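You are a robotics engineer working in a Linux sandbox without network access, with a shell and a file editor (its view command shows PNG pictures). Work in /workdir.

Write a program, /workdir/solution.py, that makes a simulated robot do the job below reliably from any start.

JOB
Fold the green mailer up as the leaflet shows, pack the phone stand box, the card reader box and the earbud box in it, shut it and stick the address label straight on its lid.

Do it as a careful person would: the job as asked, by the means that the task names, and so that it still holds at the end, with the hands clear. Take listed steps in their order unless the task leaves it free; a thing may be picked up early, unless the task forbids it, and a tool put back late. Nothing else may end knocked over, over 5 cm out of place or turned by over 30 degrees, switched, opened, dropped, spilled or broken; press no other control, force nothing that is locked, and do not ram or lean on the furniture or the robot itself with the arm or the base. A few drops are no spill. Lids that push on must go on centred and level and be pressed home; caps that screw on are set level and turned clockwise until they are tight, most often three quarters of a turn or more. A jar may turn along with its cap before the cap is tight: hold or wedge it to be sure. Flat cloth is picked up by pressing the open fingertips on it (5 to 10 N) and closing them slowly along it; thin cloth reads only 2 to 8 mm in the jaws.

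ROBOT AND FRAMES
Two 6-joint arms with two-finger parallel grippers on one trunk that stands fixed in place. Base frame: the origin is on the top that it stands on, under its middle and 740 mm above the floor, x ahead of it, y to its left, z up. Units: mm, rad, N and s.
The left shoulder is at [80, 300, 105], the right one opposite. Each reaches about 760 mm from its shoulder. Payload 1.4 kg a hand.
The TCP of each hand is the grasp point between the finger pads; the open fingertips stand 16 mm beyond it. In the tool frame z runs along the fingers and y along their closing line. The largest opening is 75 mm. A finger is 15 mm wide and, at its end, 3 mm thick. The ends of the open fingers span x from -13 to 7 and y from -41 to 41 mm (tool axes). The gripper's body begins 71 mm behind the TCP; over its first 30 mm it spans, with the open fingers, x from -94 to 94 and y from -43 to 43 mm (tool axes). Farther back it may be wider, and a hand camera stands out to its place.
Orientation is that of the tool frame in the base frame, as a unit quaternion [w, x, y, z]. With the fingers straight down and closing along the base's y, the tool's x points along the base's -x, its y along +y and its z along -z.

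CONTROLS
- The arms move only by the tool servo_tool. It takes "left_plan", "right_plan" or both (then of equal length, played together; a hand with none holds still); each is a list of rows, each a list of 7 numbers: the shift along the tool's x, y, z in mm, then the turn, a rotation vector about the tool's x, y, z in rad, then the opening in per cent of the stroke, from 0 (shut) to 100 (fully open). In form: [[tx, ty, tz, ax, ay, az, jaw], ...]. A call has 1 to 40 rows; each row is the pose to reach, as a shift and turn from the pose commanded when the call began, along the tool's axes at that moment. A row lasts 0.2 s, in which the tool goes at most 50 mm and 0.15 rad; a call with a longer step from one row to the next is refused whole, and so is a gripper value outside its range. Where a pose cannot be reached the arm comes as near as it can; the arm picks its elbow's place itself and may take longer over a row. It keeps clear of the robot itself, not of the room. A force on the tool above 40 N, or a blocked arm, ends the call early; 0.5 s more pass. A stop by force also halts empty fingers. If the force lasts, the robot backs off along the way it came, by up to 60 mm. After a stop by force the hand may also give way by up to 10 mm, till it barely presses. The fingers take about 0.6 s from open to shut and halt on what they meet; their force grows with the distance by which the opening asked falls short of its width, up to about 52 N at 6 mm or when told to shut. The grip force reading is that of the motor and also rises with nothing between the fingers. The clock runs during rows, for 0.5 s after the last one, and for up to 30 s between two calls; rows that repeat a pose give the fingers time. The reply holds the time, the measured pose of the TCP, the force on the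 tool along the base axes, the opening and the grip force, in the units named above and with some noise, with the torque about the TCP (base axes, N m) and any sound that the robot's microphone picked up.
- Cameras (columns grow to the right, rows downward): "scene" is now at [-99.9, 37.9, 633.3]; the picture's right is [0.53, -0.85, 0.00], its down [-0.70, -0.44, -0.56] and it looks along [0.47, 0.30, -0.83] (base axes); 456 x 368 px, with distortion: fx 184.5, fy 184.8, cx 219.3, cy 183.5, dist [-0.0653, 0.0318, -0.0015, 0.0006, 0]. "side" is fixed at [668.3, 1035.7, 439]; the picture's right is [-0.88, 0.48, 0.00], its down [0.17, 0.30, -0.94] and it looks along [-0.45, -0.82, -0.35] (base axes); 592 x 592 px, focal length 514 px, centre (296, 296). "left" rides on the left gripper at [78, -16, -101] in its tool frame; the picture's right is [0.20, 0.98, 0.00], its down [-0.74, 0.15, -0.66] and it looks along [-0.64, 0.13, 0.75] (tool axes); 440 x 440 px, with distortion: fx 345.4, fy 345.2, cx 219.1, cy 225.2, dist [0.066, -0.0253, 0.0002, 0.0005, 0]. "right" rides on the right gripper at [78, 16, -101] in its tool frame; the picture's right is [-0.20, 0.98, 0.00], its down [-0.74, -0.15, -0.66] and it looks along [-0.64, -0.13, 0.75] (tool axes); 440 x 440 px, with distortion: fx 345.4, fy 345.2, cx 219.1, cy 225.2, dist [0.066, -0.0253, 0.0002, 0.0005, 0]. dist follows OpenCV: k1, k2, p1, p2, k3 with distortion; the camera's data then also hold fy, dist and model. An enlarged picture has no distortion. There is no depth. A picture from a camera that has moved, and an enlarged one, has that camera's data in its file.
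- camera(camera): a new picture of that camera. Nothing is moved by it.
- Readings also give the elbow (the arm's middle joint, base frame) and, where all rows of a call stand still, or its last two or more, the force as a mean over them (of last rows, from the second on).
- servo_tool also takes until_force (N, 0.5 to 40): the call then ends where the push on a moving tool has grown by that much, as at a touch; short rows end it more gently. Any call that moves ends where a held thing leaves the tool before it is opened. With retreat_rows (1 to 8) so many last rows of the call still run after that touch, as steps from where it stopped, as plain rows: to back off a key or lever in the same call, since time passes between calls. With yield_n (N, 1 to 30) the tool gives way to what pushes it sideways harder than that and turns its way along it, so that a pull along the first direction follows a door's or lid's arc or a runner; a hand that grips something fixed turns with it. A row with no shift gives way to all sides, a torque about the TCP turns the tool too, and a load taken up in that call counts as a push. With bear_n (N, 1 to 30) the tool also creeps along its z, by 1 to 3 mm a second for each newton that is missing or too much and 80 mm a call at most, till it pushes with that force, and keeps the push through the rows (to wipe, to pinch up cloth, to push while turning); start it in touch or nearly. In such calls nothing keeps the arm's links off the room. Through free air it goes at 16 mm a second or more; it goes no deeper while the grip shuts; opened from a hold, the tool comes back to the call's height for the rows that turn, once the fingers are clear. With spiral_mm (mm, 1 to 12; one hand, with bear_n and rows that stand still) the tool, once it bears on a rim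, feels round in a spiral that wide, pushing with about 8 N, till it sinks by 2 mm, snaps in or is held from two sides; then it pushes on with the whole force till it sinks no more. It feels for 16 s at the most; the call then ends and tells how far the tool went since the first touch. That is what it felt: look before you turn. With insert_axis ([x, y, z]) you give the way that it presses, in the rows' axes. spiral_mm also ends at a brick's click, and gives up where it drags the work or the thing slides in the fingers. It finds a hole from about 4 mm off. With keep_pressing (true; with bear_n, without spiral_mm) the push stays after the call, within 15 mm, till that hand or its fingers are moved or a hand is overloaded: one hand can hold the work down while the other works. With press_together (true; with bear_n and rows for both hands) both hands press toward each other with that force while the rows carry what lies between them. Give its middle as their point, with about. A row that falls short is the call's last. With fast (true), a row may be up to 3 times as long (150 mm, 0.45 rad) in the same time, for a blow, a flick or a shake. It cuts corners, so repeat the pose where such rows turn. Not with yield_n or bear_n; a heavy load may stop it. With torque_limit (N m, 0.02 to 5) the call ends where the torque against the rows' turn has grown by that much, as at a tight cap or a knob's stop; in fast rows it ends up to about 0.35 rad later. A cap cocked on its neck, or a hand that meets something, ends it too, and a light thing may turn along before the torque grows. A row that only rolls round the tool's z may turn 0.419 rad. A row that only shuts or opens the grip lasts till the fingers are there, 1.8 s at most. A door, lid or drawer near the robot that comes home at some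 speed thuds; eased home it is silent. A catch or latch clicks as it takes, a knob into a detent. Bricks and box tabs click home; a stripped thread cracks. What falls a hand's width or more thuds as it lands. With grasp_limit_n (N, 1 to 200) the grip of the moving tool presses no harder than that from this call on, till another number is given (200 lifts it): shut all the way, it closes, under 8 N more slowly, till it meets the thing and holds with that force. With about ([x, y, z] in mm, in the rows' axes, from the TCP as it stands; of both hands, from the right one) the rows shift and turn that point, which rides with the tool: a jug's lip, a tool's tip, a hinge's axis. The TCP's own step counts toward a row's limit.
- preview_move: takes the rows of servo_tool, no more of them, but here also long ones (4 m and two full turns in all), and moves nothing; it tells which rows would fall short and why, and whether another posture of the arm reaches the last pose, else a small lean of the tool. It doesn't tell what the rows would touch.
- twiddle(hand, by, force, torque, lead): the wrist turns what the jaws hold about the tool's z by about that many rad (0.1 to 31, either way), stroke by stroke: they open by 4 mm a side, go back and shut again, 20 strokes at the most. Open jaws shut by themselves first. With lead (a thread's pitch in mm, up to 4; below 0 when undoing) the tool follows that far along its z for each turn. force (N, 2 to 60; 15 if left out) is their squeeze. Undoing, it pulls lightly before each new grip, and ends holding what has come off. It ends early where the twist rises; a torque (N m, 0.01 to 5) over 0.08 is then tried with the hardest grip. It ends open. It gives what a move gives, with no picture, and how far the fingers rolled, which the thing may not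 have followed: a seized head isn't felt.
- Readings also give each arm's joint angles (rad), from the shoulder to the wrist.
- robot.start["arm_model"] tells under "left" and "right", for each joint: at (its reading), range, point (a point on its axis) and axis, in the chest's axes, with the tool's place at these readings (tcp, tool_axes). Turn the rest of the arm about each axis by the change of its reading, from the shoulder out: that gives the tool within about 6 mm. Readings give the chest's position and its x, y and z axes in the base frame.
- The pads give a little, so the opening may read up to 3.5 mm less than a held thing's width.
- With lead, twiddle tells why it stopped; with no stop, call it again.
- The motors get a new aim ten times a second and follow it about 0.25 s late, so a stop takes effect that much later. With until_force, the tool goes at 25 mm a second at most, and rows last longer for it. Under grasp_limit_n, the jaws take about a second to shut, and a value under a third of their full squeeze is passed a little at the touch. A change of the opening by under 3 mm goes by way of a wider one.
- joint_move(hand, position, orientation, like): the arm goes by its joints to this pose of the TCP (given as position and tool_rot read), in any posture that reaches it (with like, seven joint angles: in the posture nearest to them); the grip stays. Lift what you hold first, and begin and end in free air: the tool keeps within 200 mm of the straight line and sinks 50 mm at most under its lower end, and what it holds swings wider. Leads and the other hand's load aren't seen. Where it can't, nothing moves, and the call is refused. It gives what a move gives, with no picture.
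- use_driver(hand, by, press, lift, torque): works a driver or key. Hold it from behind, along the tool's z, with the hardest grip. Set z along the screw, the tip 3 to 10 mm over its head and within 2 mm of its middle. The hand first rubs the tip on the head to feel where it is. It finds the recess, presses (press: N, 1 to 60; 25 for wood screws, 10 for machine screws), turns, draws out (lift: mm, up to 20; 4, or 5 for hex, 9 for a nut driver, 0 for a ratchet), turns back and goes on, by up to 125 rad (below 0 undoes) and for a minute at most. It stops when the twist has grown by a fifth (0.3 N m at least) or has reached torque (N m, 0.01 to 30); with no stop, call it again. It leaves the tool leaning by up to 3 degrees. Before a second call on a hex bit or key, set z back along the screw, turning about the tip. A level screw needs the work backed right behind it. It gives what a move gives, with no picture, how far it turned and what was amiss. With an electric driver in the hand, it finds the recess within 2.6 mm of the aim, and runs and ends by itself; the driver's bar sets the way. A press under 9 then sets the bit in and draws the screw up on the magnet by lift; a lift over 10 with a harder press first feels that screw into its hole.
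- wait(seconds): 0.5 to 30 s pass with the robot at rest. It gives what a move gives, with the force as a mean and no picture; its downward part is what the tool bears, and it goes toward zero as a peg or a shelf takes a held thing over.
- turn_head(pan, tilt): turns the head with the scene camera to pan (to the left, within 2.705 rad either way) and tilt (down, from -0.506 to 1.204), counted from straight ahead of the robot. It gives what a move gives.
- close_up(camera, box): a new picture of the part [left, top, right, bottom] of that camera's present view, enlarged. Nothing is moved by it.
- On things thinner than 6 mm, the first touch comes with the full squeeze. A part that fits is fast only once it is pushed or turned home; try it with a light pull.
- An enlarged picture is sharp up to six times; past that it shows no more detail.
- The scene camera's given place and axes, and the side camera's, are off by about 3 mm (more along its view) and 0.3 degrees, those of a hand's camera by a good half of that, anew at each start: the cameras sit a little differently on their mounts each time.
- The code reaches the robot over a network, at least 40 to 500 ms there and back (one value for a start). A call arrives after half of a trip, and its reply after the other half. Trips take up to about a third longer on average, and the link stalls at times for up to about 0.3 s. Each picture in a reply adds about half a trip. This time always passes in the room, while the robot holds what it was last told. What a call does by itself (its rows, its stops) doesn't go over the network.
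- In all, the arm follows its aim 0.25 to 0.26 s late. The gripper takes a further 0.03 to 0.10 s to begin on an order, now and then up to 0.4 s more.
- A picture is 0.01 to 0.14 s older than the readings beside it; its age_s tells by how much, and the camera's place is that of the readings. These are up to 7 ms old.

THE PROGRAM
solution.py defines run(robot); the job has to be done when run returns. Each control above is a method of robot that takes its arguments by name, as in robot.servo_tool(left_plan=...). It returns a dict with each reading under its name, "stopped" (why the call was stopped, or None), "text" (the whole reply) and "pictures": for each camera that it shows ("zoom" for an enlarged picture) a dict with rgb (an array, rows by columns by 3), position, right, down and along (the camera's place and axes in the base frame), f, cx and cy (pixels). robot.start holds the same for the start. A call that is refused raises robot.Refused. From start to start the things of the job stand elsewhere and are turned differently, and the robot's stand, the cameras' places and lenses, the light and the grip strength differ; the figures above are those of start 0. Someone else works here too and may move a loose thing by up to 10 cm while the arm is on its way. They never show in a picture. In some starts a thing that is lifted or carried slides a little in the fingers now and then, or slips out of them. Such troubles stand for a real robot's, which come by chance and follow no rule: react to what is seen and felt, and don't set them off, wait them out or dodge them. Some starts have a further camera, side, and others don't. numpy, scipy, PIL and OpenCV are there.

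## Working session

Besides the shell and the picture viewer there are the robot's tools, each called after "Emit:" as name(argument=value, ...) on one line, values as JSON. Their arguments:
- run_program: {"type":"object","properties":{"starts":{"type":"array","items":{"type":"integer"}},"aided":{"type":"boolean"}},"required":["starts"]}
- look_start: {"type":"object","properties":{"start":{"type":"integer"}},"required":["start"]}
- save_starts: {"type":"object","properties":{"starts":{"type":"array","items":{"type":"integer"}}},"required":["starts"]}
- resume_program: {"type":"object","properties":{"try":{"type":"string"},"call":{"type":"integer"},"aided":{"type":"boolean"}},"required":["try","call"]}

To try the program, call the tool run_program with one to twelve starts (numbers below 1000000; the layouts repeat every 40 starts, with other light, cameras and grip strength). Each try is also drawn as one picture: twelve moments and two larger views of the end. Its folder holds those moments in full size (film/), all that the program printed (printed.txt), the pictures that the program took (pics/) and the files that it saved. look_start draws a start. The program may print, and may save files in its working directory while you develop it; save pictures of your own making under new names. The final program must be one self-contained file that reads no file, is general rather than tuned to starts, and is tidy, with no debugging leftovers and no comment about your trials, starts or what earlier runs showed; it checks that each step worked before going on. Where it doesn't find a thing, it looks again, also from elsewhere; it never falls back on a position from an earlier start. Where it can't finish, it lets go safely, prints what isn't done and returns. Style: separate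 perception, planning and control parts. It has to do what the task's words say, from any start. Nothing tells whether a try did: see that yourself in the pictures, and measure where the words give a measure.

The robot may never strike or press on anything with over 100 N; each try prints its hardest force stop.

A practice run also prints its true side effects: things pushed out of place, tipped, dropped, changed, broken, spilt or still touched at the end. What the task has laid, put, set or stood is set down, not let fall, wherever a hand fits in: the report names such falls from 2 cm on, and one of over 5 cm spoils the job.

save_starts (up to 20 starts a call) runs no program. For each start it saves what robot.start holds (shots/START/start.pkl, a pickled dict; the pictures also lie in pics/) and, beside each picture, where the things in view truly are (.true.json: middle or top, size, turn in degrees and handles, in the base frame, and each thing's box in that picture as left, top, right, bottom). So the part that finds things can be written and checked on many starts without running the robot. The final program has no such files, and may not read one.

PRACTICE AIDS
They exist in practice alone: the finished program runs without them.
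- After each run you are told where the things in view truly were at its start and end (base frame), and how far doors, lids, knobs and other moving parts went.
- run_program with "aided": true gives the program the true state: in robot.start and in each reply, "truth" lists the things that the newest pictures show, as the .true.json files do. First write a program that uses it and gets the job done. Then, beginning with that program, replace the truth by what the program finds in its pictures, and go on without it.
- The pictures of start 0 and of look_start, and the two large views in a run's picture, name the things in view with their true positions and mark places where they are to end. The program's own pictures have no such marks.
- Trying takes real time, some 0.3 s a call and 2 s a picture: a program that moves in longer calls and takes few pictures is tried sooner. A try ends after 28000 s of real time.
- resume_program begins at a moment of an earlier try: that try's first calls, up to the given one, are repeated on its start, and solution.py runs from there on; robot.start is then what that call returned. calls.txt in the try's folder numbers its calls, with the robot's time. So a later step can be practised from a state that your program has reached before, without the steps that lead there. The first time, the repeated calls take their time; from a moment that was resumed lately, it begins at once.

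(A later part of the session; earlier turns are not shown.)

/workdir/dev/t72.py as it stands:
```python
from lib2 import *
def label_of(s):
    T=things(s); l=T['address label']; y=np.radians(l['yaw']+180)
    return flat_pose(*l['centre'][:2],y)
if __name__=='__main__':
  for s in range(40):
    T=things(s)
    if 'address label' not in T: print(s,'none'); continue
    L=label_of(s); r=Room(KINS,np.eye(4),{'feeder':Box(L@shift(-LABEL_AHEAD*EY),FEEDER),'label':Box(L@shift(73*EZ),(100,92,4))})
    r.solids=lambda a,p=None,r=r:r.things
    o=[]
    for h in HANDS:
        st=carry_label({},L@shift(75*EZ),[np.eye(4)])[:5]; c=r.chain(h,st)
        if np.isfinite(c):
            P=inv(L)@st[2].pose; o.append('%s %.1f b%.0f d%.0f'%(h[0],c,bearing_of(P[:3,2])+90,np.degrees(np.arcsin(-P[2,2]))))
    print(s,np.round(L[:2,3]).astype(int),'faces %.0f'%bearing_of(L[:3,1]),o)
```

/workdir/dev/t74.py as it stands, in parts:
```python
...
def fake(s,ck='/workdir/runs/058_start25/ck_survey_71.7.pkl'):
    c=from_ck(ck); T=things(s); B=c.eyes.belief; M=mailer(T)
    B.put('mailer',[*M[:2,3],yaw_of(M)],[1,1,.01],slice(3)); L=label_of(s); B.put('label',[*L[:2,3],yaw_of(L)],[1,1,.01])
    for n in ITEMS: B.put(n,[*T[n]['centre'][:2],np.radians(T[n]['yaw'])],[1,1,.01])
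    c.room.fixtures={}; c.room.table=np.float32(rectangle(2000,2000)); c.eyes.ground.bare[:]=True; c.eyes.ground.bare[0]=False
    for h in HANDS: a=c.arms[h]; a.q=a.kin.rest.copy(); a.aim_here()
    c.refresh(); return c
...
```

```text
truly, at the start (base frame, mm): green mailer middle [246.0, 441.0, 2.0], turned -121.0 degrees; phone stand box middle [572.0, 385.0, 9.0], turned -22.0 degrees; green mailer inside top [250.0, 439.0, 3.0], turned -121.0 degrees; card reader box middle [541.0, 518.0, 9.0], turned -108.0 degrees; earbud box middle [430.0, 710.0, 10.0], turned -148.0 degrees; address label middle [141.0, 28.0, 75.0], turned -102.0 degrees; green mailer front wall middle [166.0, 490.0, 2.0], turned to 0.0 degrees (shut 90.0, open 0.0); green mailer left front ear middle [234.0, 598.0, 2.0], turned to -0.0 degrees (shut 90.0, open 0.0); green mailer left outer wall middle [317.0, 557.0, 2.0], turned to 0.0 degrees (shut 90.0, open 0.0); green mailer right front ear middle [101.0, 381.0, 2.0], turned to -0.0 degrees (shut 90.0, open 0.0); green mailer left wall top middle [336.0, 588.0, 2.0], turned to 0.0 degrees (shut 90.0, open 0.0); green mailer left inner wall middle [354.0, 618.0, 2.0], turned to 0.0 degrees (shut 90.0, open 0.0); green mailer right outer wall middle [176.0, 325.0, 2.0], turned to 0.0 degrees (shut 90.0, open 0.0); green mailer back wall middle [327.0, 392.0, 2.0], turned to -0.0 degrees (shut 90.0, open 0.0); green mailer left back ear middle [392.0, 502.0, 2.0], turned to 0.0 degrees (shut 90.0, open 0.0); green mailer right wall top middle [157.0, 294.0, 2.0], turned to 0.0 degrees (shut 90.0, open 0.0)
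truly, at the end (base frame, mm): green mailer middle [246.0, 441.0, 2.0], turned -121.0 degrees; phone stand box middle [572.0, 385.0, 9.0], turned -22.0 degrees; green mailer inside top [250.0, 439.0, 3.0], turned -121.0 degrees; card reader box middle [541.0, 518.0, 9.0], turned -108.0 degrees; earbud box middle [430.0, 710.0, 10.0], turned -148.0 degrees; address label middle [128.0, 25.0, 153.0], turned -106.0 degrees; label feeder middle [176.0, 20.0, 38.0], turned -103.0 degrees; green mailer right inner wall middle [139.0, 264.0, 2.0], turned to 0.0 degrees (shut 90.0, open 0.0); green mailer right wall top middle [157.0, 294.0, 2.0], turned to 0.0 degrees (shut 90.0, open 0.0); green mailer right back ear middle [259.0, 284.0, 2.0], turned to 0.0 degrees (shut 90.0, open 0.0); green mailer right outer wall middle [176.0, 325.0, 2.0], turned to 0.0 degrees (shut 90.0, open 0.0); green mailer right lid wing middle [346.0, 245.0, 2.0], turned to 0.0 degrees (shut 90.0, open 0.0); green mailer right front ear middle [101.0, 381.0, 2.0], turned to -0.0 degrees (shut 90.0, open 0.0); green mailer back wall middle [327.0, 392.0, 2.0], turned to -0.0 degrees (shut 90.0, open 0.0); green mailer lid middle [406.0, 344.0, 2.0], turned to -0.0 degrees (shut 90.0, open 0.0)
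truly, parts that move: green mailer front wall turns from 90 (shut) to 0 (open) degrees: 0 at the start, 0 to 0 on the way, 0 at the end; green mailer left front ear turns from 90 (shut) to 0 (open) degrees: -0 at the start, -0 to -0 on the way, -0 at the end; green mailer left outer wall turns from 90 (shut) to 0 (open) degrees: 0 at the start, 0 to 0 on the way, 0 at the end; green mailer right front ear turns from 90 (shut) to 0 (open) degrees: -0 at the start, -0 to -0 on the way, -0 at the end; green mailer left wall top turns from 90 (shut) to 0 (open) degrees: 0 at the start, 0 to 0 on the way, 0 at the end; green mailer left inner wall turns from 90 (shut) to 0 (open) degrees: 0 at the start, 0 to 0 on the way, 0 at the end; green mailer right outer wall turns from 90 (shut) to 0 (open) degrees: 0 at the start, 0 to 0 on the way, 0 at the end; green mailer back wall turns from 90 (shut) to 0 (open) degrees: -0 at the start, -0 to -0 on the way, -0 at the end

start 37: the program ran to its end; ended at 143 s after 85 calls; force stops 0; side effects: order label is still touched; picture: runs/059_start37/film.png
truly, at the start (base frame, mm): green mailer middle [291.0, 368.0, 2.0], turned -172.0 degrees; phone stand box middle [598.0, 494.0, 9.0], turned 138.0 degrees; green mailer inside top [292.0, 364.0, 3.0], turned -172.0 degrees; card reader box middle [332.0, 592.0, 9.0], turned -121.0 degrees; earbud box middle [425.0, 631.0, 10.0], turned -31.0 degrees; address label middle [141.0, -1.0, 75.0], turned -108.0 degrees; green mailer right front ear middle [152.0, 442.0, 2.0], turned to -0.0 degrees (shut 90.0, open 0.0); green mailer front wall middle [278.0, 461.0, 2.0], turned to 0.0 degrees (shut 90.0, open 0.0); green mailer right outer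 wall middle [156.0, 349.0, 2.0], turned to 0.0 degrees (shut 90.0, open 0.0); green mailer right wall top middle [121.0, 344.0, 2.0], turned to 0.0 degrees (shut 90.0, open 0.0); green mailer right inner wall middle [86.0, 340.0, 2.0], turned to 0.0 degrees (shut 90.0, open 0.0); green mailer left front ear middle [405.0, 478.0, 2.0], turned to -0.0 degrees (shut 90.0, open 0.0); label feeder middle [176.0, -13.0, 38.0], turned -108.0 degrees; green mailer right back ear middle [178.0, 259.0, 2.0], turned to 0.0 degrees (shut 90.0, open 0.0); green mailer back wall middle [304.0, 275.0, 2.0], turned to -0.0 degrees (shut 90.0, open 0.0); green mailer left outer wall middle [426.0, 387.0, 2.0], turned to 0.0 degrees (shut 90.0, open 0.0)
truly, at the end (base frame, mm): green mailer middle [291.0, 368.0, 2.0], turned -172.0 degrees; phone stand box middle [478.0, 538.0, 9.0], turned 139.0 degrees; green mailer inside top [292.0, 364.0, 3.0], turned -172.0 degrees; card reader box middle [332.0, 592.0, 9.0], turned -121.0 degrees; earbud box middle [425.0, 631.0, 10.0], turned -31.0 degrees; address label middle [128.0, 6.0, 146.0], turned -109.0 degrees; green mailer left front ear middle [405.0, 478.0, 2.0], turned to -0.0 degrees (shut 90.0, open 0.0); label feeder middle [152.0, -9.0, 38.0], turned -105.0 degrees; green mailer left wall top middle [461.0, 392.0, 2.0], turned to 0.0 degrees (shut 90.0, open 0.0); green mailer left outer wall middle [426.0, 387.0, 2.0], turned to 0.0 degrees (shut 90.0, open 0.0); green mailer left inner wall middle [496.0, 397.0, 2.0], turned to 0.0 degrees (shut 90.0, open 0.0); green mailer front wall middle [278.0, 461.0, 2.0], turned to 0.0 degrees (shut 90.0, open 0.0); green mailer right lid wing middle [202.0, 167.0, 2.0], turned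 to 0.0 degrees (shut 90.0, open 0.0); green mailer left back ear middle [430.0, 294.0, 2.0], turned to 0.0 degrees (shut 90.0, open 0.0); green mailer tuck flap middle [329.0, 96.0, 2.0], turned to -0.0 degrees (shut 90.0, open 0.0); green mailer right back ear middle [178.0, 259.0, 2.0], turned to 0.0 degrees (shut 90.0, open 0.0)
truly, parts that move: green mailer right front ear turns from 90 (shut) to 0 (open) degrees: -0 at the start, -0 to -0 on the way, -0 at the end; green mailer front wall turns from 90 (shut) to 0 (open) degrees: 0 at the start, 0 to 0 on the way, 0 at the end; green mailer right outer wall turns from 90 (shut) to 0 (open) degrees: 0 at the start, 0 to 0 on the way, 0 at the end; green mailer right wall top turns from 90 (shut) to 0 (open) degrees: 0 at the start, 0 to 0 on the way, 0 at the end; green mailer right inner wall turns from 90 (shut) to 0 (open) degrees: 0 at the start, 0 to 0 on the way, 0 at the end; green mailer left front ear turns from 90 (shut) to 0 (open) degrees: -0 at the start, -0 to -0 on the way, -0 at the end; green mailer right back ear turns from 90 (shut) to 0 (open) degrees: 0 at the start, 0 to 0 on the way, 0 at the end; green mailer back wall turns from 90 (shut) to 0 (open) degrees: -0 at the start, -0 to -0 on the way, -0 at the end

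start 26: the program ran to its end; ended at 404 s after 204 calls; force stops 0; side effects: order label feed tipped; order label feed on the floor; order label on the floor; picture: runs/059_start26/film.png
truly, at the start (base frame, mm): green mailer middle [184.0, 98.0, 2.0], turned 23.0 degrees; phone stand box middle [98.0, 631.0, 9.0], turned -19.0 degrees; green mailer inside top [182.0, 102.0, 3.0], turned 23.0 degrees; card reader box middle [274.0, 535.0, 9.0], turned 73.0 degrees; earbud box middle [37.0, 487.0, 10.0], turned -164.0 degrees; address label middle [204.0, -135.0, 75.0], turned -90.0 degrees; green mailer right inner wall middle [374.0, 180.0, 2.0], turned to 0.0 degrees (shut 90.0, open 0.0); leaflet middle [574.0, 210.0, 133.0], turned -90.0 degrees; green mailer right wall top middle [342.0, 166.0, 2.0], turned to 0.0 degrees (shut 90.0, open 0.0); green mailer right back ear middle [265.0, 233.0, 2.0], turned to 0.0 degrees (shut 90.0, open 0.0); green mailer right outer wall middle [309.0, 152.0, 2.0], turned to 0.0 degrees (shut 90.0, open 0.0); green mailer right lid wing middle [217.0, 316.0, 2.0], turned to 0.0 degrees (shut 90.0, open 0.0); label feeder middle [241.0, -135.0, 38.0], turned -90.0 degrees; green mailer right front ear middle [338.0, 63.0, 2.0], turned to -0.0 degrees (shut 90.0, open 0.0); green mailer back wall middle [147.0, 185.0, 2.0], turned to -0.0 degrees (shut 90.0, open 0.0); green mailer lid middle [111.0, 269.0, 2.0], turned to -0.0 degrees (shut 90.0, open 0.0)
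truly, at the end (base frame, mm): green mailer middle [184.0, 98.0, 2.0], turned 23.0 degrees; phone stand box middle [98.0, 631.0, 9.0], turned -19.0 degrees; green mailer inside top [182.0, 102.0, 3.0], turned 23.0 degrees; earbud box middle [37.0, 487.0, 10.0], turned -164.0 degrees; address label middle [169.0, -635.0, -680.0], turned 10.0 degrees; leaflet middle [583.0, 200.0, 133.0], turned -92.0 degrees
truly, parts that move: green mailer right inner wall turns from 90 (shut) to 0 (open) degrees: 0 at the start, 0 to 0 on the way, 0 at the end; green mailer right wall top turns from 90 (shut) to 0 (open) degrees: 0 at the start, 0 to 0 on the way, 0 at the end; green mailer right back ear turns from 90 (shut) to 0 (open) degrees: 0 at the start, 0 to 0 on the way, 0 at the end; green mailer right outer wall turns from 90 (shut) to 0 (open) degrees: 0 at the start, 0 to 0 on the way, 0 at the end; green mailer right lid wing turns from 90 (shut) to 0 (open) degrees: 0 at the start, 0 to 0 on the way, 0 at the end; green mailer right front ear turns from 90 (shut) to 0 (open) degrees: -0 at the start, -0 to -0 on the way, -0 at the end; green mailer back wall turns from 90 (shut) to 0 (open) degrees: -0 at the start, -0 to -0 on the way, -0 at the end; green mailer lid turns from 90 (shut) to 0 (open) degrees: -0 at the start, -0 to -0 on the way, -0 at the end

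start 39: the program ran to its end; ended at 331 s after 206 calls; force stops 1, the hardest at 40 N; side effects: none; picture: runs/059_start39/film.png
truly, at the start (base frame, mm): green mailer middle [142.0, 87.0, 2.0], turned -99.0 degrees; phone stand box middle [166.0, 422.0, 9.0], turned -155.0 degrees; green mailer inside top [146.0, 86.0, 3.0], turned -99.0 degrees; card reader box middle [295.0, 466.0, 9.0], turned 153.0 degrees; earbud box middle [117.0, 549.0, 10.0], turned 94.0 degrees; address label middle [235.0, -136.0, 75.0], turned -119.0 degrees; label feeder middle [268.0, -155.0, 38.0], turned -119.0 degrees; green mailer left inner wall middle [174.0, 292.0, 2.0], turned to 0.0 degrees (shut 90.0, open 0.0); green mailer right lid wing middle [309.0, -57.0, 2.0], turned to 0.0 degrees (shut 90.0, open 0.0); green mailer left wall top middle [169.0, 257.0, 2.0], turned to 0.0 degrees (shut 90.0, open 0.0); green mailer right back ear middle [214.0, -53.0, 2.0], turned to 0.0 degrees (shut 90.0, open 0.0); green mailer left outer wall middle [163.0, 221.0, 2.0], turned to 0.0 degrees (shut 90.0, open 0.0); green mailer left front ear middle [70.0, 227.0, 2.0], turned to -0.0 degrees (shut 90.0, open 0.0); green mailer right inner wall middle [110.0, -118.0, 2.0], turned to 0.0 degrees (shut 90.0, open 0.0); green mailer tuck flap middle [414.0, 44.0, 2.0], turned to -0.0 degrees (shut 90.0, open 0.0); green mailer right wall top middle [115.0, -83.0, 2.0], turned to 0.0 degrees (shut 90.0, open 0.0)
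truly, at the end (base frame, mm): green mailer middle [142.0, 87.0, 2.0], turned -99.0 degrees; phone stand box middle [166.0, 422.0, 9.0], turned -155.0 degrees; card reader box middle [295.0, 466.0, 9.0], turned 153.0 degrees; earbud box middle [117.0, 549.0, 10.0], turned 94.0 degrees; address label middle [400.0, -297.0, 75.0], turned -153.0 degrees; label feeder middle [417.0, -330.0, 38.0], turned -153.0 degrees; green mailer right lid wing middle [309.0, -57.0, 2.0], turned to 0.0 degrees (shut 90.0, open 0.0); green mailer tuck flap middle [414.0, 44.0, 2.0], turned to -0.0 degrees (shut 90.0, open 0.0); green mailer lid middle [326.0, 58.0, 2.0], turned to -0.0 degrees (shut 90.0, open 0.0); green mailer right inner wall middle [110.0, -118.0, 2.0], turned to 0.0 degrees (shut 90.0, open 0.0); green mailer right wall top middle [115.0, -83.0, 2.0], turned to 0.0 degrees (shut 90.0, open 0.0); green mailer right outer wall middle [121.0, -47.0, 2.0], turned to 0.0 degrees (shut 90.0, open 0.0); green mailer back wall middle [235.0, 72.0, 2.0], turned to -0.0 degrees (shut 90.0, open 0.0); leaflet middle [557.0, 119.0, 133.0], turned -86.0 degrees; green mailer left lid wing middle [345.0, 173.0, 2.0], turned to 0.0 degrees (shut 90.0, open 0.0); green mailer right front ear middle [30.0, -24.0, 2.0], turned to -0.0 degrees (shut 90.0, open 0.0)
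truly, parts that move: green mailer left inner wall turns from 90 (shut) to 0 (open) degrees: 0 at the start, 0 to 0 on the way, 0 at the end; green mailer right lid wing turns from 90 (shut) to 0 (open) degrees: 0 at the start, 0 to 0 on the way, 0 at the end; green mailer left wall top turns from 90 (shut) to 0 (open) degrees: 0 at the start, 0 to 0 on the way, 0 at the end; green mailer right back ear turns from 90 (shut) to 0 (open) degrees: 0 at the start, 0 to 0 on the way, 0 at the end; green mailer left outer wall turns from 90 (shut) to 0 (open) degrees: 0 at the start, 0 to 0 on the way, 0 at the end; green mailer left front ear turns from 90 (shut) to 0 (open) degrees: -0 at the start, -0 to -0 on the way, -0 at the end; green mailer right inner wall turns from 90 (shut) to 0 (open) degrees: 0 at the start, 0 to 0 on the way, 0 at the end; green mailer tuck flap turns from 90 (shut) to 0 (open) degrees: -0 at the start, -0 to -0 on the way, -0 at the end

start 6: the program ran to its end; ended at 182 s after 100 calls; force stops 2, the hardest at 40 N; side effects: order label is still touched; picture: runs/059_start6/film.png
truly, at the start (base frame, mm): green mailer middle [267.0, -222.0, 2.0], turned 96.0 degrees; phone stand box middle [264.0, -729.0, 9.0], turned -156.0 degrees; green mailer inside top [263.0, -222.0, 3.0], turned 96.0 degrees; card reader box middle [191.0, -574.0, 9.0], turned 16.0 degrees; earbud box middle [30.0, -548.0, 10.0], turned -98.0 degrees; address label middle [233.0, 142.0, 75.0], turned 92.0 degrees; green mailer left front ear middle [372.0, -340.0, 2.0], turned to -0.0 degrees (shut 90.0, open 0.0); green mailer front wall middle [360.0, -213.0, 2.0], turned to 0.0 degrees (shut 90.0, open 0.0); green mailer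 left outer wall middle [281.0, -357.0, 2.0], turned to 0.0 degrees (shut 90.0, open 0.0); green mailer left wall top middle [284.0, -393.0, 2.0], turned to 0.0 degrees (shut 90.0, open 0.0); green mailer left inner wall middle [288.0, -428.0, 2.0], turned to 0.0 degrees (shut 90.0, open 0.0); green mailer right front ear middle [347.0, -86.0, 2.0], turned to -0.0 degrees (shut 90.0, open 0.0); green mailer left back ear middle [187.0, -358.0, 2.0], turned to 0.0 degrees (shut 90.0, open 0.0); green mailer back wall middle [173.0, -231.0, 2.0], turned to -0.0 degrees (shut 90.0, open 0.0); label feeder middle [196.0, 140.0, 38.0], turned 92.0 degrees; green mailer right outer wall middle [254.0, -87.0, 2.0], turned to 0.0 degrees (shut 90.0, open 0.0)
truly, at the end (base frame, mm): green mailer middle [267.0, -222.0, 2.0], turned 96.0 degrees; phone stand box middle [170.0, -650.0, 9.0], turned -156.0 degrees; green mailer inside top [263.0, -222.0, 3.0], turned 96.0 degrees; card reader box middle [191.0, -574.0, 9.0], turned 16.0 degrees; earbud box middle [30.0, -548.0, 10.0], turned -98.0 degrees; address label middle [242.0, 144.0, 146.0], turned 85.0 degrees; label feeder middle [196.0, 142.0, 38.0], turned 92.0 degrees; green mailer right inner wall middle [247.0, -16.0, 2.0], turned to 0.0 degrees (shut 90.0, open 0.0); green mailer right wall top middle [250.0, -51.0, 2.0], turned to 0.0 degrees (shut 90.0, open 0.0); green mailer right outer wall middle [254.0, -87.0, 2.0], turned to 0.0 degrees (shut 90.0, open 0.0); green mailer right front ear middle [347.0, -86.0, 2.0], turned to -0.0 degrees (shut 90.0, open 0.0); green mailer right back ear middle [162.0, -104.0, 2.0], turned to 0.0 degrees (shut 90.0, open 0.0); green mailer right lid wing middle [69.0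, -125.0, 2.0], turned to 0.0 degrees (shut 90.0, open 0.0); green mailer front wall middle [360.0, -213.0, 2.0], turned to 0.0 degrees (shut 90.0, open 0.0); green mailer back wall middle [173.0, -231.0, 2.0], turned to -0.0 degrees (shut 90.0, open 0.0); green mailer lid middle [82.0, -240.0, 2.0], turned to -0.0 degrees (shut 90.0, open 0.0)
truly, parts that move: green mailer left front ear turns from 90 (shut) to 0 (open) degrees: -0 at the start, -0 to -0 on the way, -0 at the end; green mailer front wall turns from 90 (shut) to 0 (open) degrees: 0 at the start, 0 to 0 on the way, 0 at the end; green mailer left outer wall turns from 90 (shut) to 0 (open) degrees: 0 at the start, 0 to 0 on the way, 0 at the end; green mailer left wall top turns from 90 (shut) to 0 (open) degrees: 0 at the start, 0 to 0 on the way, 0 at the end; green mailer left inner wall turns from 90 (shut) to 0 (open) degrees: 0 at the start, 0 to 0 on the way, 0 at the end; green mailer right front ear turns from 90 (shut) to 0 (open) degrees: -0 at the start, -0 to -0 on the way, -0 at the end; green mailer left back ear turns from 90 (shut) to 0 (open) degrees: 0 at the start, 0 to 0 on the way, 0 at the end; green mailer back wall turns from 90 (shut) to 0 (open) degrees: -0 at the start, -0 to -0 on the way, -0 at the end

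start 27: the program ran to its end; ended at 120 s after 73 calls; force stops 0; side effects: order label is still touched; picture: runs/059_start27/film.png
truly, at the start (base frame, mm): green mailer middle [268.0, 213.0, 2.0], turned 70.0 degrees; phone stand box middle [322.0, -82.0, 9.0], turned -126.0 degrees; green mailer inside top [264.0, 215.0, 3.0], turned 70.0 degrees; card reader box middle [148.0, -71.0, 9.0], turned 100.0 degrees; earbud box middle [67.0, -124.0, 10.0], turned 49.0 degrees; address label middle [140.0, 504.0, 75.0], turned 89.0 degrees; green mailer right front ear middle [398.0, 303.0, 2.0], turned to -0.0 degrees (shut 90.0, open 0.0); green mailer right outer wall middle [313.0, 342.0, 2.0], turned to 0.0 degrees (shut 90.0, open 0.0); green mailer right wall top middle [325.0, 375.0, 2.0], turned to 0.0 degrees (shut 90.0, open 0.0); green mailer front wall middle [356.0, 182.0, 2.0], turned to 0.0 degrees (shut 90.0, open 0.0); green mailer right inner wall middle [337.0, 409.0, 2.0], turned to 0.0 degrees (shut 90.0, open 0.0); green mailer right back ear middle [223.0, 365.0, 2.0], turned to 0.0 degrees (shut 90.0, open 0.0); green mailer back wall middle [179.0, 245.0, 2.0], turned to -0.0 degrees (shut 90.0, open 0.0); green mailer left front ear middle [312.0, 62.0, 2.0], turned to -0.0 degrees (shut 90.0, open 0.0); green mailer left outer wall middle [222.0, 85.0, 2.0], turned to 0.0 degrees (shut 90.0, open 0.0); green mailer right lid wing middle [130.0, 386.0, 2.0], turned to 0.0 degrees (shut 90.0, open 0.0)
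truly, at the end (base frame, mm): green mailer middle [268.0, 213.0, 2.0], turned 70.0 degrees; phone stand box middle [322.0, -82.0, 9.0], turned -126.0 degrees; green mailer inside top [264.0, 215.0, 3.0], turned 70.0 degrees; card reader box middle [148.0, -71.0, 9.0], turned 100.0 degrees; earbud box middle [67.0, -124.0, 10.0], turned 49.0 degrees; address label middle [149.0, 504.0, 149.0], turned 85.0 degrees; green mailer front wall middle [356.0, 182.0, 2.0], turned to 0.0 degrees (shut 90.0, open 0.0); green mailer left front ear middle [312.0, 62.0, 2.0], turned to -0.0 degrees (shut 90.0, open 0.0); label feeder middle [103.0, 505.0, 38.0], turned 89.0 degrees; green mailer right front ear middle [398.0, 303.0, 2.0], turned to -0.0 degrees (shut 90.0, open 0.0); green mailer left outer wall middle [222.0, 85.0, 2.0], turned to 0.0 degrees (shut 90.0, open 0.0); green mailer right lid wing middle [130.0, 386.0, 2.0], turned to 0.0 degrees (shut 90.0, open 0.0); green mailer right outer wall middle [313.0, 342.0, 2.0], turned to 0.0 degrees (shut 90.0, open 0.0); green mailer left wall top middle [210.0, 52.0, 2.0], turned to 0.0 degrees (shut 90.0, open 0.0); green mailer right back ear middle [223.0, 365.0, 2.0], turned to 0.0 degrees (shut 90.0, open 0.0); green mailer back wall middle [179.0, 245.0, 2.0], turned to -0.0 degrees (shut 90.0, open 0.0)
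truly, parts that move: green mailer right front ear turns from 90 (shut) to 0 (open) degrees: -0 at the start, -0 to -0 on the way, -0 at the end; green mailer right outer wall turns from 90 (shut) to 0 (open) degrees: 0 at the start, 0 to 0 on the way, 0 at the end; green mailer right wall top turns from 90 (shut) to 0 (open) degrees: 0 at the start, 0 to 0 on the way, 0 at the end; green mailer front wall turns from 90 (shut) to 0 (open) degrees: 0 at the start, 0 to 0 on the way, 0 at the end; green mailer right inner wall turns from 90 (shut) to 0 (open) degrees: 0 at the start, 0 to 0 on the way, 0 at the end; green mailer right back ear turns from 90 (shut) to 0 (open) degrees: 0 at the start, 0 to 0 on the way, 0 at the end; green mailer back wall turns from 90 (shut) to 0 (open) degrees: -0 at the start, -0 to -0 on the way, -0 at the end; green mailer left front ear turns from 90 (shut) to 0 (open) degrees: -0 at the start, -0 to -0 on the way, -0 at the end

start 29: the program ran to its end; ended at 130 s after 75 calls; force stops 0; side effects: order label is still touched; picture: runs/059_start29/film.png
truly, at the start (base frame, mm): green mailer middle [404.0, 251.0, 2.0], turned 94.0 degrees; phone stand box middle [209.0, -96.0, 9.0], turned 16.0 degrees; green mailer inside top [400.0, 251.0, 3.0], turned 94.0 degrees; card reader box middle [177.0, -4.0, 9.0], turned 34.0 degrees; earbud box middle [428.0, -186.0, 10.0], turned 81.0 degrees; address label middle [308.0, 577.0, 75.0], turned 98.0 degrees; green mailer right outer wall middle [393.0, 387.0, 2.0], turned to 0.0 degrees (shut 90.0, open 0.0); green mailer back wall middle [310.0, 244.0, 2.0], turned to -0.0 degrees (shut 90.0, open 0.0); green mailer front wall middle [497.0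, 259.0, 2.0], turned to 0.0 degrees (shut 90.0, open 0.0); green mailer right back ear middle [302.0, 371.0, 2.0], turned to 0.0 degrees (shut 90.0, open 0.0); green mailer right front ear middle [487.0, 386.0, 2.0], turned to -0.0 degrees (shut 90.0, open 0.0); green mailer right wall top middle [391.0, 423.0, 2.0], turned to 0.0 degrees (shut 90.0, open 0.0); green mailer right inner wall middle [388.0, 458.0, 2.0], turned to 0.0 degrees (shut 90.0, open 0.0); green mailer left outer wall middle [415.0, 116.0, 2.0], turned to 0.0 degrees (shut 90.0, open 0.0); green mailer lid middle [218.0, 237.0, 2.0], turned to -0.0 degrees (shut 90.0, open 0.0); green mailer left back ear middle [321.0, 117.0, 2.0], turned to 0.0 degrees (shut 90.0, open 0.0)
truly, at the end (base frame, mm): green mailer middle [404.0, 251.0, 2.0], turned 94.0 degrees; phone stand box middle [209.0, -96.0, 9.0], turned 16.0 degrees; green mailer inside top [400.0, 251.0, 3.0], turned 94.0 degrees; card reader box middle [177.0, -4.0, 9.0], turned 34.0 degrees; earbud box middle [428.0, -186.0, 10.0], turned 81.0 degrees; address label middle [324.0, 577.0, 144.0], turned 93.0 degrees; green mailer left lid wing middle [226.0, 121.0, 2.0], turned to 0.0 degrees (shut 90.0, open 0.0); label feeder middle [272.0, 571.0, 38.0], turned 98.0 degrees; green mailer lid middle [218.0, 237.0, 2.0], turned to -0.0 degrees (shut 90.0, open 0.0); green mailer tuck flap middle [130.0, 230.0, 2.0], turned to -0.0 degrees (shut 90.0, open 0.0); green mailer left back ear middle [321.0, 117.0, 2.0], turned to 0.0 degrees (shut 90.0, open 0.0); green mailer right inner wall middle [388.0, 458.0, 2.0], turned to 0.0 degrees (shut 90.0, open 0.0); green mailer right wall top middle [391.0, 423.0, 2.0], turned to 0.0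 degrees (shut 90.0, open 0.0); green mailer back wall middle [310.0, 244.0, 2.0], turned to -0.0 degrees (shut 90.0, open 0.0); green mailer right outer wall middle [393.0, 387.0, 2.0], turned to 0.0 degrees (shut 90.0, open 0.0); green mailer right back ear middle [302.0, 371.0, 2.0], turned to 0.0 degrees (shut 90.0, open 0.0)
truly, parts that move: green mailer right outer wall turns from 90 (shut) to 0 (open) degrees: 0 at the start, 0 to 0 on the way, 0 at the end; green mailer back wall turns from 90 (shut) to 0 (open) degrees: -0 at the start, -0 to -0 on the way, -0 at the end; green mailer front wall turns from 90 (shut) to 0 (open) degrees: 0 at the start, 0 to 0 on the way, 0 at the end; green mailer right back ear turns from 90 (shut) to 0 (open) degrees: 0 at the start, 0 to 0 on the way, 0 at the end; green mailer right front ear turns from 90 (shut) to 0 (open) degrees: -0 at the start, -0 to -0 on the way, -0 at the end; green mailer right wall top turns from 90 (shut) to 0 (open) degrees: 0 at the start, 0 to 0 on the way, 0 at the end; green mailer right inner wall turns from 90 (shut) to 0 (open) degrees: 0 at the start, 0 to 0 on the way, 0 at the end; green mailer left outer wall turns from 90 (shut) to 0 (open) degrees: 0 at the start, 0 to 0 on the way, 0 at the end

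start 23: the program ran to its end; ended at 179 s after 107 calls; force stops 0; side effects: order label is still touched; picture: runs/059_start23/film.png
truly, at the start (base frame, mm): green mailer middle [259.0, 95.0, 2.0], turned 86.0 degrees; phone stand box middle [284.0, -264.0, 9.0], turned 64.0 degrees; green mailer inside top [255.0, 95.0, 3.0], turned 86.0 degrees; card reader box middle [3.0, -109.0, 9.0], turned 95.0 degrees; earbud box middle [328.0, -152.0, 10.0], turned -24.0 degrees; address label middle [266.0, 519.0, 75.0], turned 106.0 degrees; green mailer right front ear middle [360.0, 216.0, 2.0], turned to -0.0 degrees (shut 90.0, open 0.0); green mailer right inner wall middle [272.0, 301.0, 2.0], turned to 0.0 degrees (shut 90.0, open 0.0); green mailer right wall top middle [270.0, 266.0, 2.0], turned to 0.0 degrees (shut 90.0, open 0.0); green mailer right outer wall middle [268.0, 230.0, 2.0], turned to 0.0 degrees (shut 90.0, open 0.0); green mailer front wall middle [352.0, 89.0, 2.0], turned to 0.0 degrees (shut 90.0, open 0.0); green mailer right back ear middle [175.0, 228.0, 2.0], turned to 0.0 degrees (shut 90.0, open 0.0); green mailer left inner wall middle [246.0, -112.0, 2.0], turned to 0.0 degrees (shut 90.0, open 0.0); label feeder middle [230.0, 509.0, 38.0], turned 106.0 degrees; green mailer left front ear middle [343.0, -38.0, 2.0], turned to -0.0 degrees (shut 90.0, open 0.0); green mailer left wall top middle [248.0, -77.0, 2.0], turned to 0.0 degrees (shut 90.0, open 0.0)
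truly, at the end (base frame, mm): green mailer middle [259.0, 95.0, 2.0], turned 86.0 degrees; phone stand box middle [284.0, -264.0, 9.0], turned 64.0 degrees; green mailer inside top [255.0, 95.0, 3.0], turned 86.0 degrees; earbud box middle [328.0, -152.0, 10.0], turned -24.0 degrees; address label middle [268.0, 498.0, 151.0], turned 85.0 degrees; label feeder middle [221.0, 498.0, 38.0], turned 88.0 degrees; green mailer right inner wall middle [272.0, 301.0, 2.0], turned to 0.0 degrees (shut 90.0, open 0.0); green mailer right wall top middle [270.0, 266.0, 2.0], turned to 0.0 degrees (shut 90.0, open 0.0); green mailer right outer wall middle [268.0, 230.0, 2.0], turned to 0.0 degrees (shut 90.0, open 0.0); green mailer right back ear middle [175.0, 228.0, 2.0], turned to 0.0 degrees (shut 90.0, open 0.0); green mailer right front ear middle [360.0, 216.0, 2.0], turned to -0.0 degrees (shut 90.0, open 0.0); green mailer right lid wing middle [80.0, 223.0, 2.0], turned to 0.0 degrees (shut 90.0, open 0.0); green mailer left inner wall middle [246.0, -112.0, 2.0], turned to 0.0 degrees (shut 90.0, open 0.0); green mailer left front ear middle [343.0, -38.0, 2.0], turned to -0.0 degrees (shut 90.0, open 0.0); green mailer left wall top middle [248.0, -77.0, 2.0], turned to 0.0 degrees (shut 90.0, open 0.0); green mailer back wall middle [165.0, 101.0, 2.0], turned to -0.0 degrees (shut 90.0, open 0.0)
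truly, parts that move: green mailer right front ear turns from 90 (shut) to 0 (open) degrees: -0 at the start, -0 to -0 on the way, -0 at the end; green mailer right inner wall turns from 90 (shut) to 0 (open) degrees: 0 at the start, 0 to 0 on the way, 0 at the end; green mailer right wall top turns from 90 (shut) to 0 (open) degrees: 0 at the start, 0 to 0 on the way, 0 at the end; green mailer right outer wall turns from 90 (shut) to 0 (open) degrees: 0 at the start, 0 to 0 on the way, 0 at the end; green mailer front wall turns from 90 (shut) to 0 (open) degrees: 0 at the start, 0 to 0 on the way, 0 at the end; green mailer right back ear turns from 90 (shut) to 0 (open) degrees: 0 at the start, 0 to 0 on the way, 0 at the end; green mailer left inner wall turns from 90 (shut) to 0 (open) degrees: 0 at the start, 0 to 0 on the way, 0 at the end; green mailer left front ear turns from 90 (shut) to 0 (open) degrees: -0 at the start, -0 to -0 on the way, -0 at the end

start 24: the program ran to its end; ended at 152 s after 85 calls; force stops 0; side effects: order label is still touched; picture: runs/059_start24/film.png
truly, at the start (base frame, mm): green mailer middle [240.0, 168.0, 2.0], turned 104.0 degrees; phone stand box middle [167.0, -195.0, 9.0], turned 4.0 degrees; green mailer inside top [236.0, 167.0, 3.0], turned 104.0 degrees; card reader box middle [37.0, -104.0, 9.0], turned -95.0 degrees; earbud box middle [349.0, -216.0, 10.0], turned -43.0 degrees; address label middle [193.0, 537.0, 75.0], turned 92.0 degrees; green mailer right front ear middle [299.0, 315.0, 2.0], turned to -0.0 degrees (shut 90.0, open 0.0); green mailer front wall middle [331.0, 191.0, 2.0], turned to 0.0 degrees (shut 90.0, open 0.0); green mailer right outer wall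 middle [207.0, 300.0, 2.0], turned to 0.0 degrees (shut 90.0, open 0.0); green mailer right wall top middle [198.0, 335.0, 2.0], turned to 0.0 degrees (shut 90.0, open 0.0); green mailer right inner wall middle [190.0, 369.0, 2.0], turned to 0.0 degrees (shut 90.0, open 0.0); green mailer left front ear middle [361.0, 67.0, 2.0], turned to -0.0 degrees (shut 90.0, open 0.0); green mailer right back ear middle [119.0, 269.0, 2.0], turned to 0.0 degrees (shut 90.0, open 0.0); green mailer left inner wall middle [291.0, -33.0, 2.0], turned to 0.0 degrees (shut 90.0, open 0.0); green mailer left outer wall middle [274.0, 36.0, 2.0], turned to 0.0 degrees (shut 90.0, open 0.0); green mailer back wall middle [149.0, 145.0, 2.0], turned to -0.0 degrees (shut 90.0, open 0.0)
truly, at the end (base frame, mm): green mailer middle [240.0, 168.0, 2.0], turned 104.0 degrees; phone stand box middle [167.0, -195.0, 9.0], turned 4.0 degrees; green mailer inside top [236.0, 167.0, 3.0], turned 104.0 degrees; card reader box middle [155.0, -62.0, 9.0], turned -94.0 degrees; earbud box middle [349.0, -216.0, 10.0], turned -43.0 degrees; address label middle [203.0, 537.0, 149.0], turned 88.0 degrees; label feeder middle [156.0, 536.0, 38.0], turned 92.0 degrees; green mailer right inner wall middle [190.0, 369.0, 2.0], turned to 0.0 degrees (shut 90.0, open 0.0); green mailer right wall top middle [198.0, 335.0, 2.0], turned to 0.0 degrees (shut 90.0, open 0.0); green mailer right outer wall middle [207.0, 300.0, 2.0], turned to 0.0 degrees (shut 90.0, open 0.0); green mailer right front ear middle [299.0, 315.0, 2.0], turned to -0.0 degrees (shut 90.0, open 0.0); green mailer right back ear middle [119.0, 269.0, 2.0], turned to 0.0 degrees (shut 90.0, open 0.0); green mailer right lid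 wing middle [30.0, 235.0, 2.0], turned to 0.0 degrees (shut 90.0, open 0.0); green mailer front wall middle [331.0, 191.0, 2.0], turned to 0.0 degrees (shut 90.0, open 0.0); green mailer back wall middle [149.0, 145.0, 2.0], turned to -0.0 degrees (shut 90.0, open 0.0); green mailer lid middle [59.0, 123.0, 2.0], turned to -0.0 degrees (shut 90.0, open 0.0)
truly, parts that move: green mailer right front ear turns from 90 (shut) to 0 (open) degrees: -0 at the start, -0 to -0 on the way, -0 at the end; green mailer front wall turns from 90 (shut) to 0 (open) degrees: 0 at the start, 0 to 0 on the way, 0 at the end; green mailer right outer wall turns from 90 (shut) to 0 (open) degrees: 0 at the start, 0 to 0 on the way, 0 at the end; green mailer right wall top turns from 90 (shut) to 0 (open) degrees: 0 at the start, 0 to 0 on the way, 0 at the end; green mailer right inner wall turns from 90 (shut) to 0 (open) degrees: 0 at the start, 0 to 0 on the way, 0 at the end; green mailer left front ear turns from 90 (shut) to 0 (open) degrees: -0 at the start, -0 to -0 on the way, -0 at the end; green mailer right back ear turns from 90 (shut) to 0 (open) degrees: 0 at the start, 0 to 0 on the way, 0 at the end; green mailer left inner wall turns from 90 (shut) to 0 (open) degrees: 0 at the start, 0 to 0 on the way, 0 at the end
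```

Emit:
resume_program(try="058_start25", call=501, aided=true)

```text
start 25: the program ran to its end; ended at 999 s after 3 calls; force stops 0; side effects: none; picture: runs/060_start25/film.png
truly, at the start (base frame, mm): green mailer middle [312.0, 292.0, 2.0], turned 55.0 degrees; phone stand box middle [265.0, -29.0, 9.0], turned -42.0 degrees; green mailer inside top [309.0, 295.0, 3.0], turned 55.0 degrees; card reader box middle [85.0, 73.0, 9.0], turned 162.0 degrees; earbud box middle [311.0, -148.0, 10.0], turned -135.0 degrees; address label middle [118.0, 618.0, 75.0], turned 120.0 degrees; green mailer front wall middle [389.0, 239.0, 2.0], turned to 0.0 degrees (shut 90.0, open 0.0); green mailer right front ear middle [461.0, 344.0, 2.0], turned to -0.0 degrees (shut 90.0, open 0.0); green mailer right outer wall middle [390.0, 404.0, 2.0], turned to 0.0 degrees (shut 90.0, open 0.0); green mailer right wall top middle [411.0, 433.0, 2.0], turned to 0.0 degrees (shut 90.0, open 0.0); green mailer right inner wall middle [431.0, 462.0, 2.0], turned to 0.0 degrees (shut 90.0, open 0.0); green mailer back wall middle [235.0, 346.0, 2.0], turned to -0.0 degrees (shut 90.0, open 0.0); green mailer right back ear middle [309.0, 450.0, 2.0], turned to 0.0 degrees (shut 90.0, open 0.0); green mailer left front ear middle [316.0, 135.0, 2.0], turned to -0.0 degrees (shut 90.0, open 0.0); green mailer left outer wall middle [235.0, 181.0, 2.0], turned to 0.0 degrees (shut 90.0, open 0.0); green mailer left wall top middle [214.0, 151.0, 2.0], turned to 0.0 degrees (shut 90.0, open 0.0)
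truly, at the end (base frame, mm): green mailer middle [287.0, 60.0, 2.0], turned 60.0 degrees; phone stand box middle [273.0, 644.0, 9.0], turned 44.0 degrees; green mailer inside top [283.0, 62.0, 3.0], turned 60.0 degrees; card reader box middle [277.0, -325.0, 9.0], turned 179.0 degrees; earbud box middle [369.0, 717.0, 10.0], turned -45.0 degrees; address label middle [118.0, 618.0, 75.0], turned 120.0 degrees; green mailer front wall middle [342.0, 28.0, 34.0], turned to 85.4 degrees (shut 90.0, open 0.0); green mailer right front ear middle [380.0, 139.0, 34.0], turned to 56.8 degrees (shut 90.0, open 0.0); green mailer left front ear middle [268.0, -46.0, 35.0], turned to 87.4 degrees (shut 90.0, open 0.0); green mailer back wall middle [217.0, 100.0, 28.0], turned to 55.2 degrees (shut 90.0, open 0.0); green mailer left outer wall middle [225.0, -47.0, 28.0], turned to 53.2 degrees (shut 90.0, open 0.0); green mailer right outer wall middle [355.0, 177.0, 8.0], turned to 11.5 degrees (shut 90.0, open 0.0); green mailer left wall top middle [214.0, -65.0, 57.0], turned to 1.7 degrees (shut 90.0, open 0.0); green mailer left back ear middle [187.0, 1.0, 43.0], turned to 88.4 degrees (shut 90.0, open 0.0); green mailer left inner wall middle [210.0, -73.0, 90.0], turned to 21.7 degrees (shut 90.0, open 0.0); green mailer right back ear middle [291.0, 199.0, 36.0], turned to 35.4 degrees (shut 90.0, open 0.0)
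truly, parts that move: green mailer front wall turns from 90 (shut) to 0 (open) degrees: 0 at the start, 0 to 152.7 on the way, 85.4 at the end; green mailer right front ear turns from 90 (shut) to 0 (open) degrees: -0 at the start, -46.3 to 100.9 on the way, 56.8 at the end; green mailer right outer wall turns from 90 (shut) to 0 (open) degrees: 0 at the start, -0.2 to 66.4 on the way, 11.5 at the end; green mailer right wall top turns from 90 (shut) to 0 (open) degrees: 0 at the start, -0.2 to 15.2 on the way, 2.2 at the end; green mailer right inner wall turns from 90 (shut) to 0 (open) degrees: 0 at the start, -0.1 to 107.3 on the way, 62 at the end; green mailer back wall turns from 90 (shut) to 0 (open) degrees: -0 at the start, -0.1 to 144.3 on the way, 55.2 at the end; green mailer right back ear turns from 90 (shut) to 0 (open) degrees: 0 at the start, -7.9 to 70.2 on the way, 35.4 at the end; green mailer left front ear turns from 90 (shut) to 0 (open) degrees: -0 at the start, -46.3 to 153.3 on the way, 87.4 at the end
AttributeError("'Belief' object has no attribute 'met'")
```

```bash
cd /workdir; ls -la --time-style=full-iso runs/059_start{4,26,39}/log.txt runs/060_start25/log.txt runs/059_start4/ck_survey* | awk '{print $7,$9}' | cut -c1-8,19-; cat runs/060_start25/log.txt | cut -c1-200
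for s in 4 38 5 13 37 26 39 6 27 29 23 24; do echo "== $s"; grep -v '^  [^ ]' runs/059_start$s/log.txt | grep -v '^   \[' | grep -v '^PLAN' | grep -v '^   see' | grep -v "believed" | cut -c1-130 | head -12; done
```

```text
02:42:45 runs/059_start26/log.txt
02:41:31 runs/059_start39/log.txt
02:34:38 runs/059_start4/ck_survey_71.5.pkl
02:36:19 runs/059_start4/log.txt
03:11:38 runs/060_start25/log.txt
t0 986.4
resumed /workdir/runs/058_start25/ck_turn-_990.1.pkl
PLAN left 0.1 b0 d90 -> b0 d90 
Traceback (most recent call last):
  File "solution.py", line 2531, in take_wall
    self.glance(hand)
    ~~~~~~~~~~~^^^^^^
  File "solution.py", line 2326, in glance
    self.eyes.track(self.eyes.hand_view(hand))
    ~~~~~~~~~~~~~~~^^^^^^^^^^^^^^^^^^^^^^^^^^^
  File "solution.py", line 3095, in track
    t=time.time(); ok=Eyes.track(s,view,worked); met=s.belief.met; o=''; A=s.angles
                                                     ^^^^^^^^^^^^
AttributeError: 'Belief' object has no attribute 'met'
== 4
DONE survey call 47 t=72 [ 295. -257.] 21 
DONE drag call 48 t=73 [ 295. -257.] 21 
shove_test: stopped in row 4 (right hand): the force on the tool passed its limit at 40 N (the readings are from after the stop); 
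shove_test: stopped in row 4 (right hand): the force on the tool passed its limit at 40 N (the readings are from after the stop); 
FAILED shove
DONE shove call 69 t=111 [ 295. -257.] 21 
take [116. -28. -54.] dip 22.19878032025295
came True
DONE peel call 88 t=135 [ 295. -257.] 21 
== 38
DONE survey call 47 t=81 [ 315. -245.] -33 
DONE drag call 48 t=82 [ 315. -245.] -33 
shove_test: stopped in row 2 (right hand): the force on the tool passed its limit at 40 N (the readings are from after the stop); 
shove_test: stopped in row 2 (right hand): the force on the tool passed its limit at 40 N (the readings are from after the stop); 
FAILED shove
DONE shove call 70 t=124 [ 315. -244.] -33 
take [113. -13. -20.] dip 22.470482655260618
came True
DONE peel call 87 t=148 [ 315. -244.] -33 
== 5
DONE survey call 44 t=83 [287. 472.] 114 
DONE drag call 45 t=84 [287. 472.] 114 
shove_test: no way to do it was found
shove_test: no way to do it was found
FAILED shove
DONE shove call 54 t=109 [286. 472.] 114 
take [124. -11. -22.] dip 33.52752103180889
came True
DONE peel call 75 t=146 [286. 472.] 114 
== 13
DONE survey call 65 t=94 [248. 443.] 149 
DONE drag call 66 t=95 [248. 443.] 149 
shove_test: no way to do it was found
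shove_test: stopped in row 3 (left hand): the force on the tool passed its limit at 40 N (the readings are from after the stop); t
FAILED shove
DONE shove call 78 t=126 [249. 443.] 149 
take [158.  -5. -28.] dip 62.00910928216815
came True
DONE peel call 97 t=149 [249. 443.] 149 
== 37
DONE survey call 47 t=79 [293. 371.] 98 
DONE drag call 57 t=98 [293. 370.] 98 
shove_test: no way to do it was found
shove_test: no way to do it was found
FAILED shove
DONE shove call 65 t=113 [295. 370.] 98 
take [ -5. 158. -28.] dip 62.00910928216815
came True
DONE peel call 85 t=143 [294. 370.] 98 
== 26
DONE survey call 48 t=105 [184.  98.] -67 
DONE drag call 49 t=106 [184.  98.] -67 
shove_test: the label was not found
home (np.float64(0.0), np.float64(0.0))
DONE shove call 150 t=298 [184.  98.] -67 
peel_test: the label was not found
FAILED peel
DONE peel call 204 t=404 [184.  98.] -67 
== 39
DONE survey call 49 t=95 [143.  84.] 171 
DONE drag call 50 t=96 [143.  84.] 171 
shove_test: stopped in row 3 (right hand): the force on the tool passed its limit at 40 N (the readings are from after the stop); 
shove_test: right hand out of reach, approached as far as the arm can: row 26 (row 26: the arm is stretched; short by 28.0 mm and 
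FAILED shove
DONE shove call 178 t=293 [143.  84.] 171 
take [   0. -151.   98.] dip 23.999999999996398
came False
DONE peel call 206 t=331 [143.  84.] 171 
== 6
DONE survey call 47 t=87 [ 269. -226.] 6 
DONE drag call 56 t=103 [ 269. -226.] 6 
shove_test: stopped in row 4 (right hand): the force on the tool passed its limit at 40 N (the readings are from after the stop); 
shove_test: stopped in row 4 (right hand): the force on the tool passed its limit at 40 N (the readings are from after the stop); 
FAILED shove
DONE shove call 80 t=153 [ 269. -226.] 6 
take [116. -28. -54.] dip 22.19878032025295
came True
DONE peel call 100 t=182 [ 269. -225.] 6 
== 27
DONE survey call 48 t=77 [268. 215.] -19 
DONE drag call 49 t=78 [268. 215.] -19 
DONE present call 56 t=94 [268. 215.] -19 
take [151. -10. -55.] dip 46.0417929973552
came True
DONE peel call 73 t=120 [268. 215.] -19 
== 29
DONE survey call 48 t=89 [405. 252.] 4 
DONE drag call 49 t=90 [405. 252.] 4 
DONE present call 55 t=99 [405. 252.] 4 
take [126. -24. -88.] dip 17.229396562952193
came True
DONE peel call 75 t=130 [405. 252.] 4 
== 23
DONE survey call 48 t=73 [258.  95.] -4 
DONE drag call 59 t=100 [258.  95.] -4 
DONE present call 89 t=155 [258.  94.] -4 
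take [146. -12. -68.] dip 37.15855414403185
came True
DONE peel call 107 t=179 [258.  94.] -4 
== 24
DONE survey call 48 t=82 [239. 166.] 14 
DONE drag call 62 t=117 [239. 166.] 14 
DONE present call 66 t=122 [239. 166.] 14 
take [126. -24. -88.] dip 17.229396562952193
came True
DONE peel call 85 t=152 [240. 166.] 14 
```

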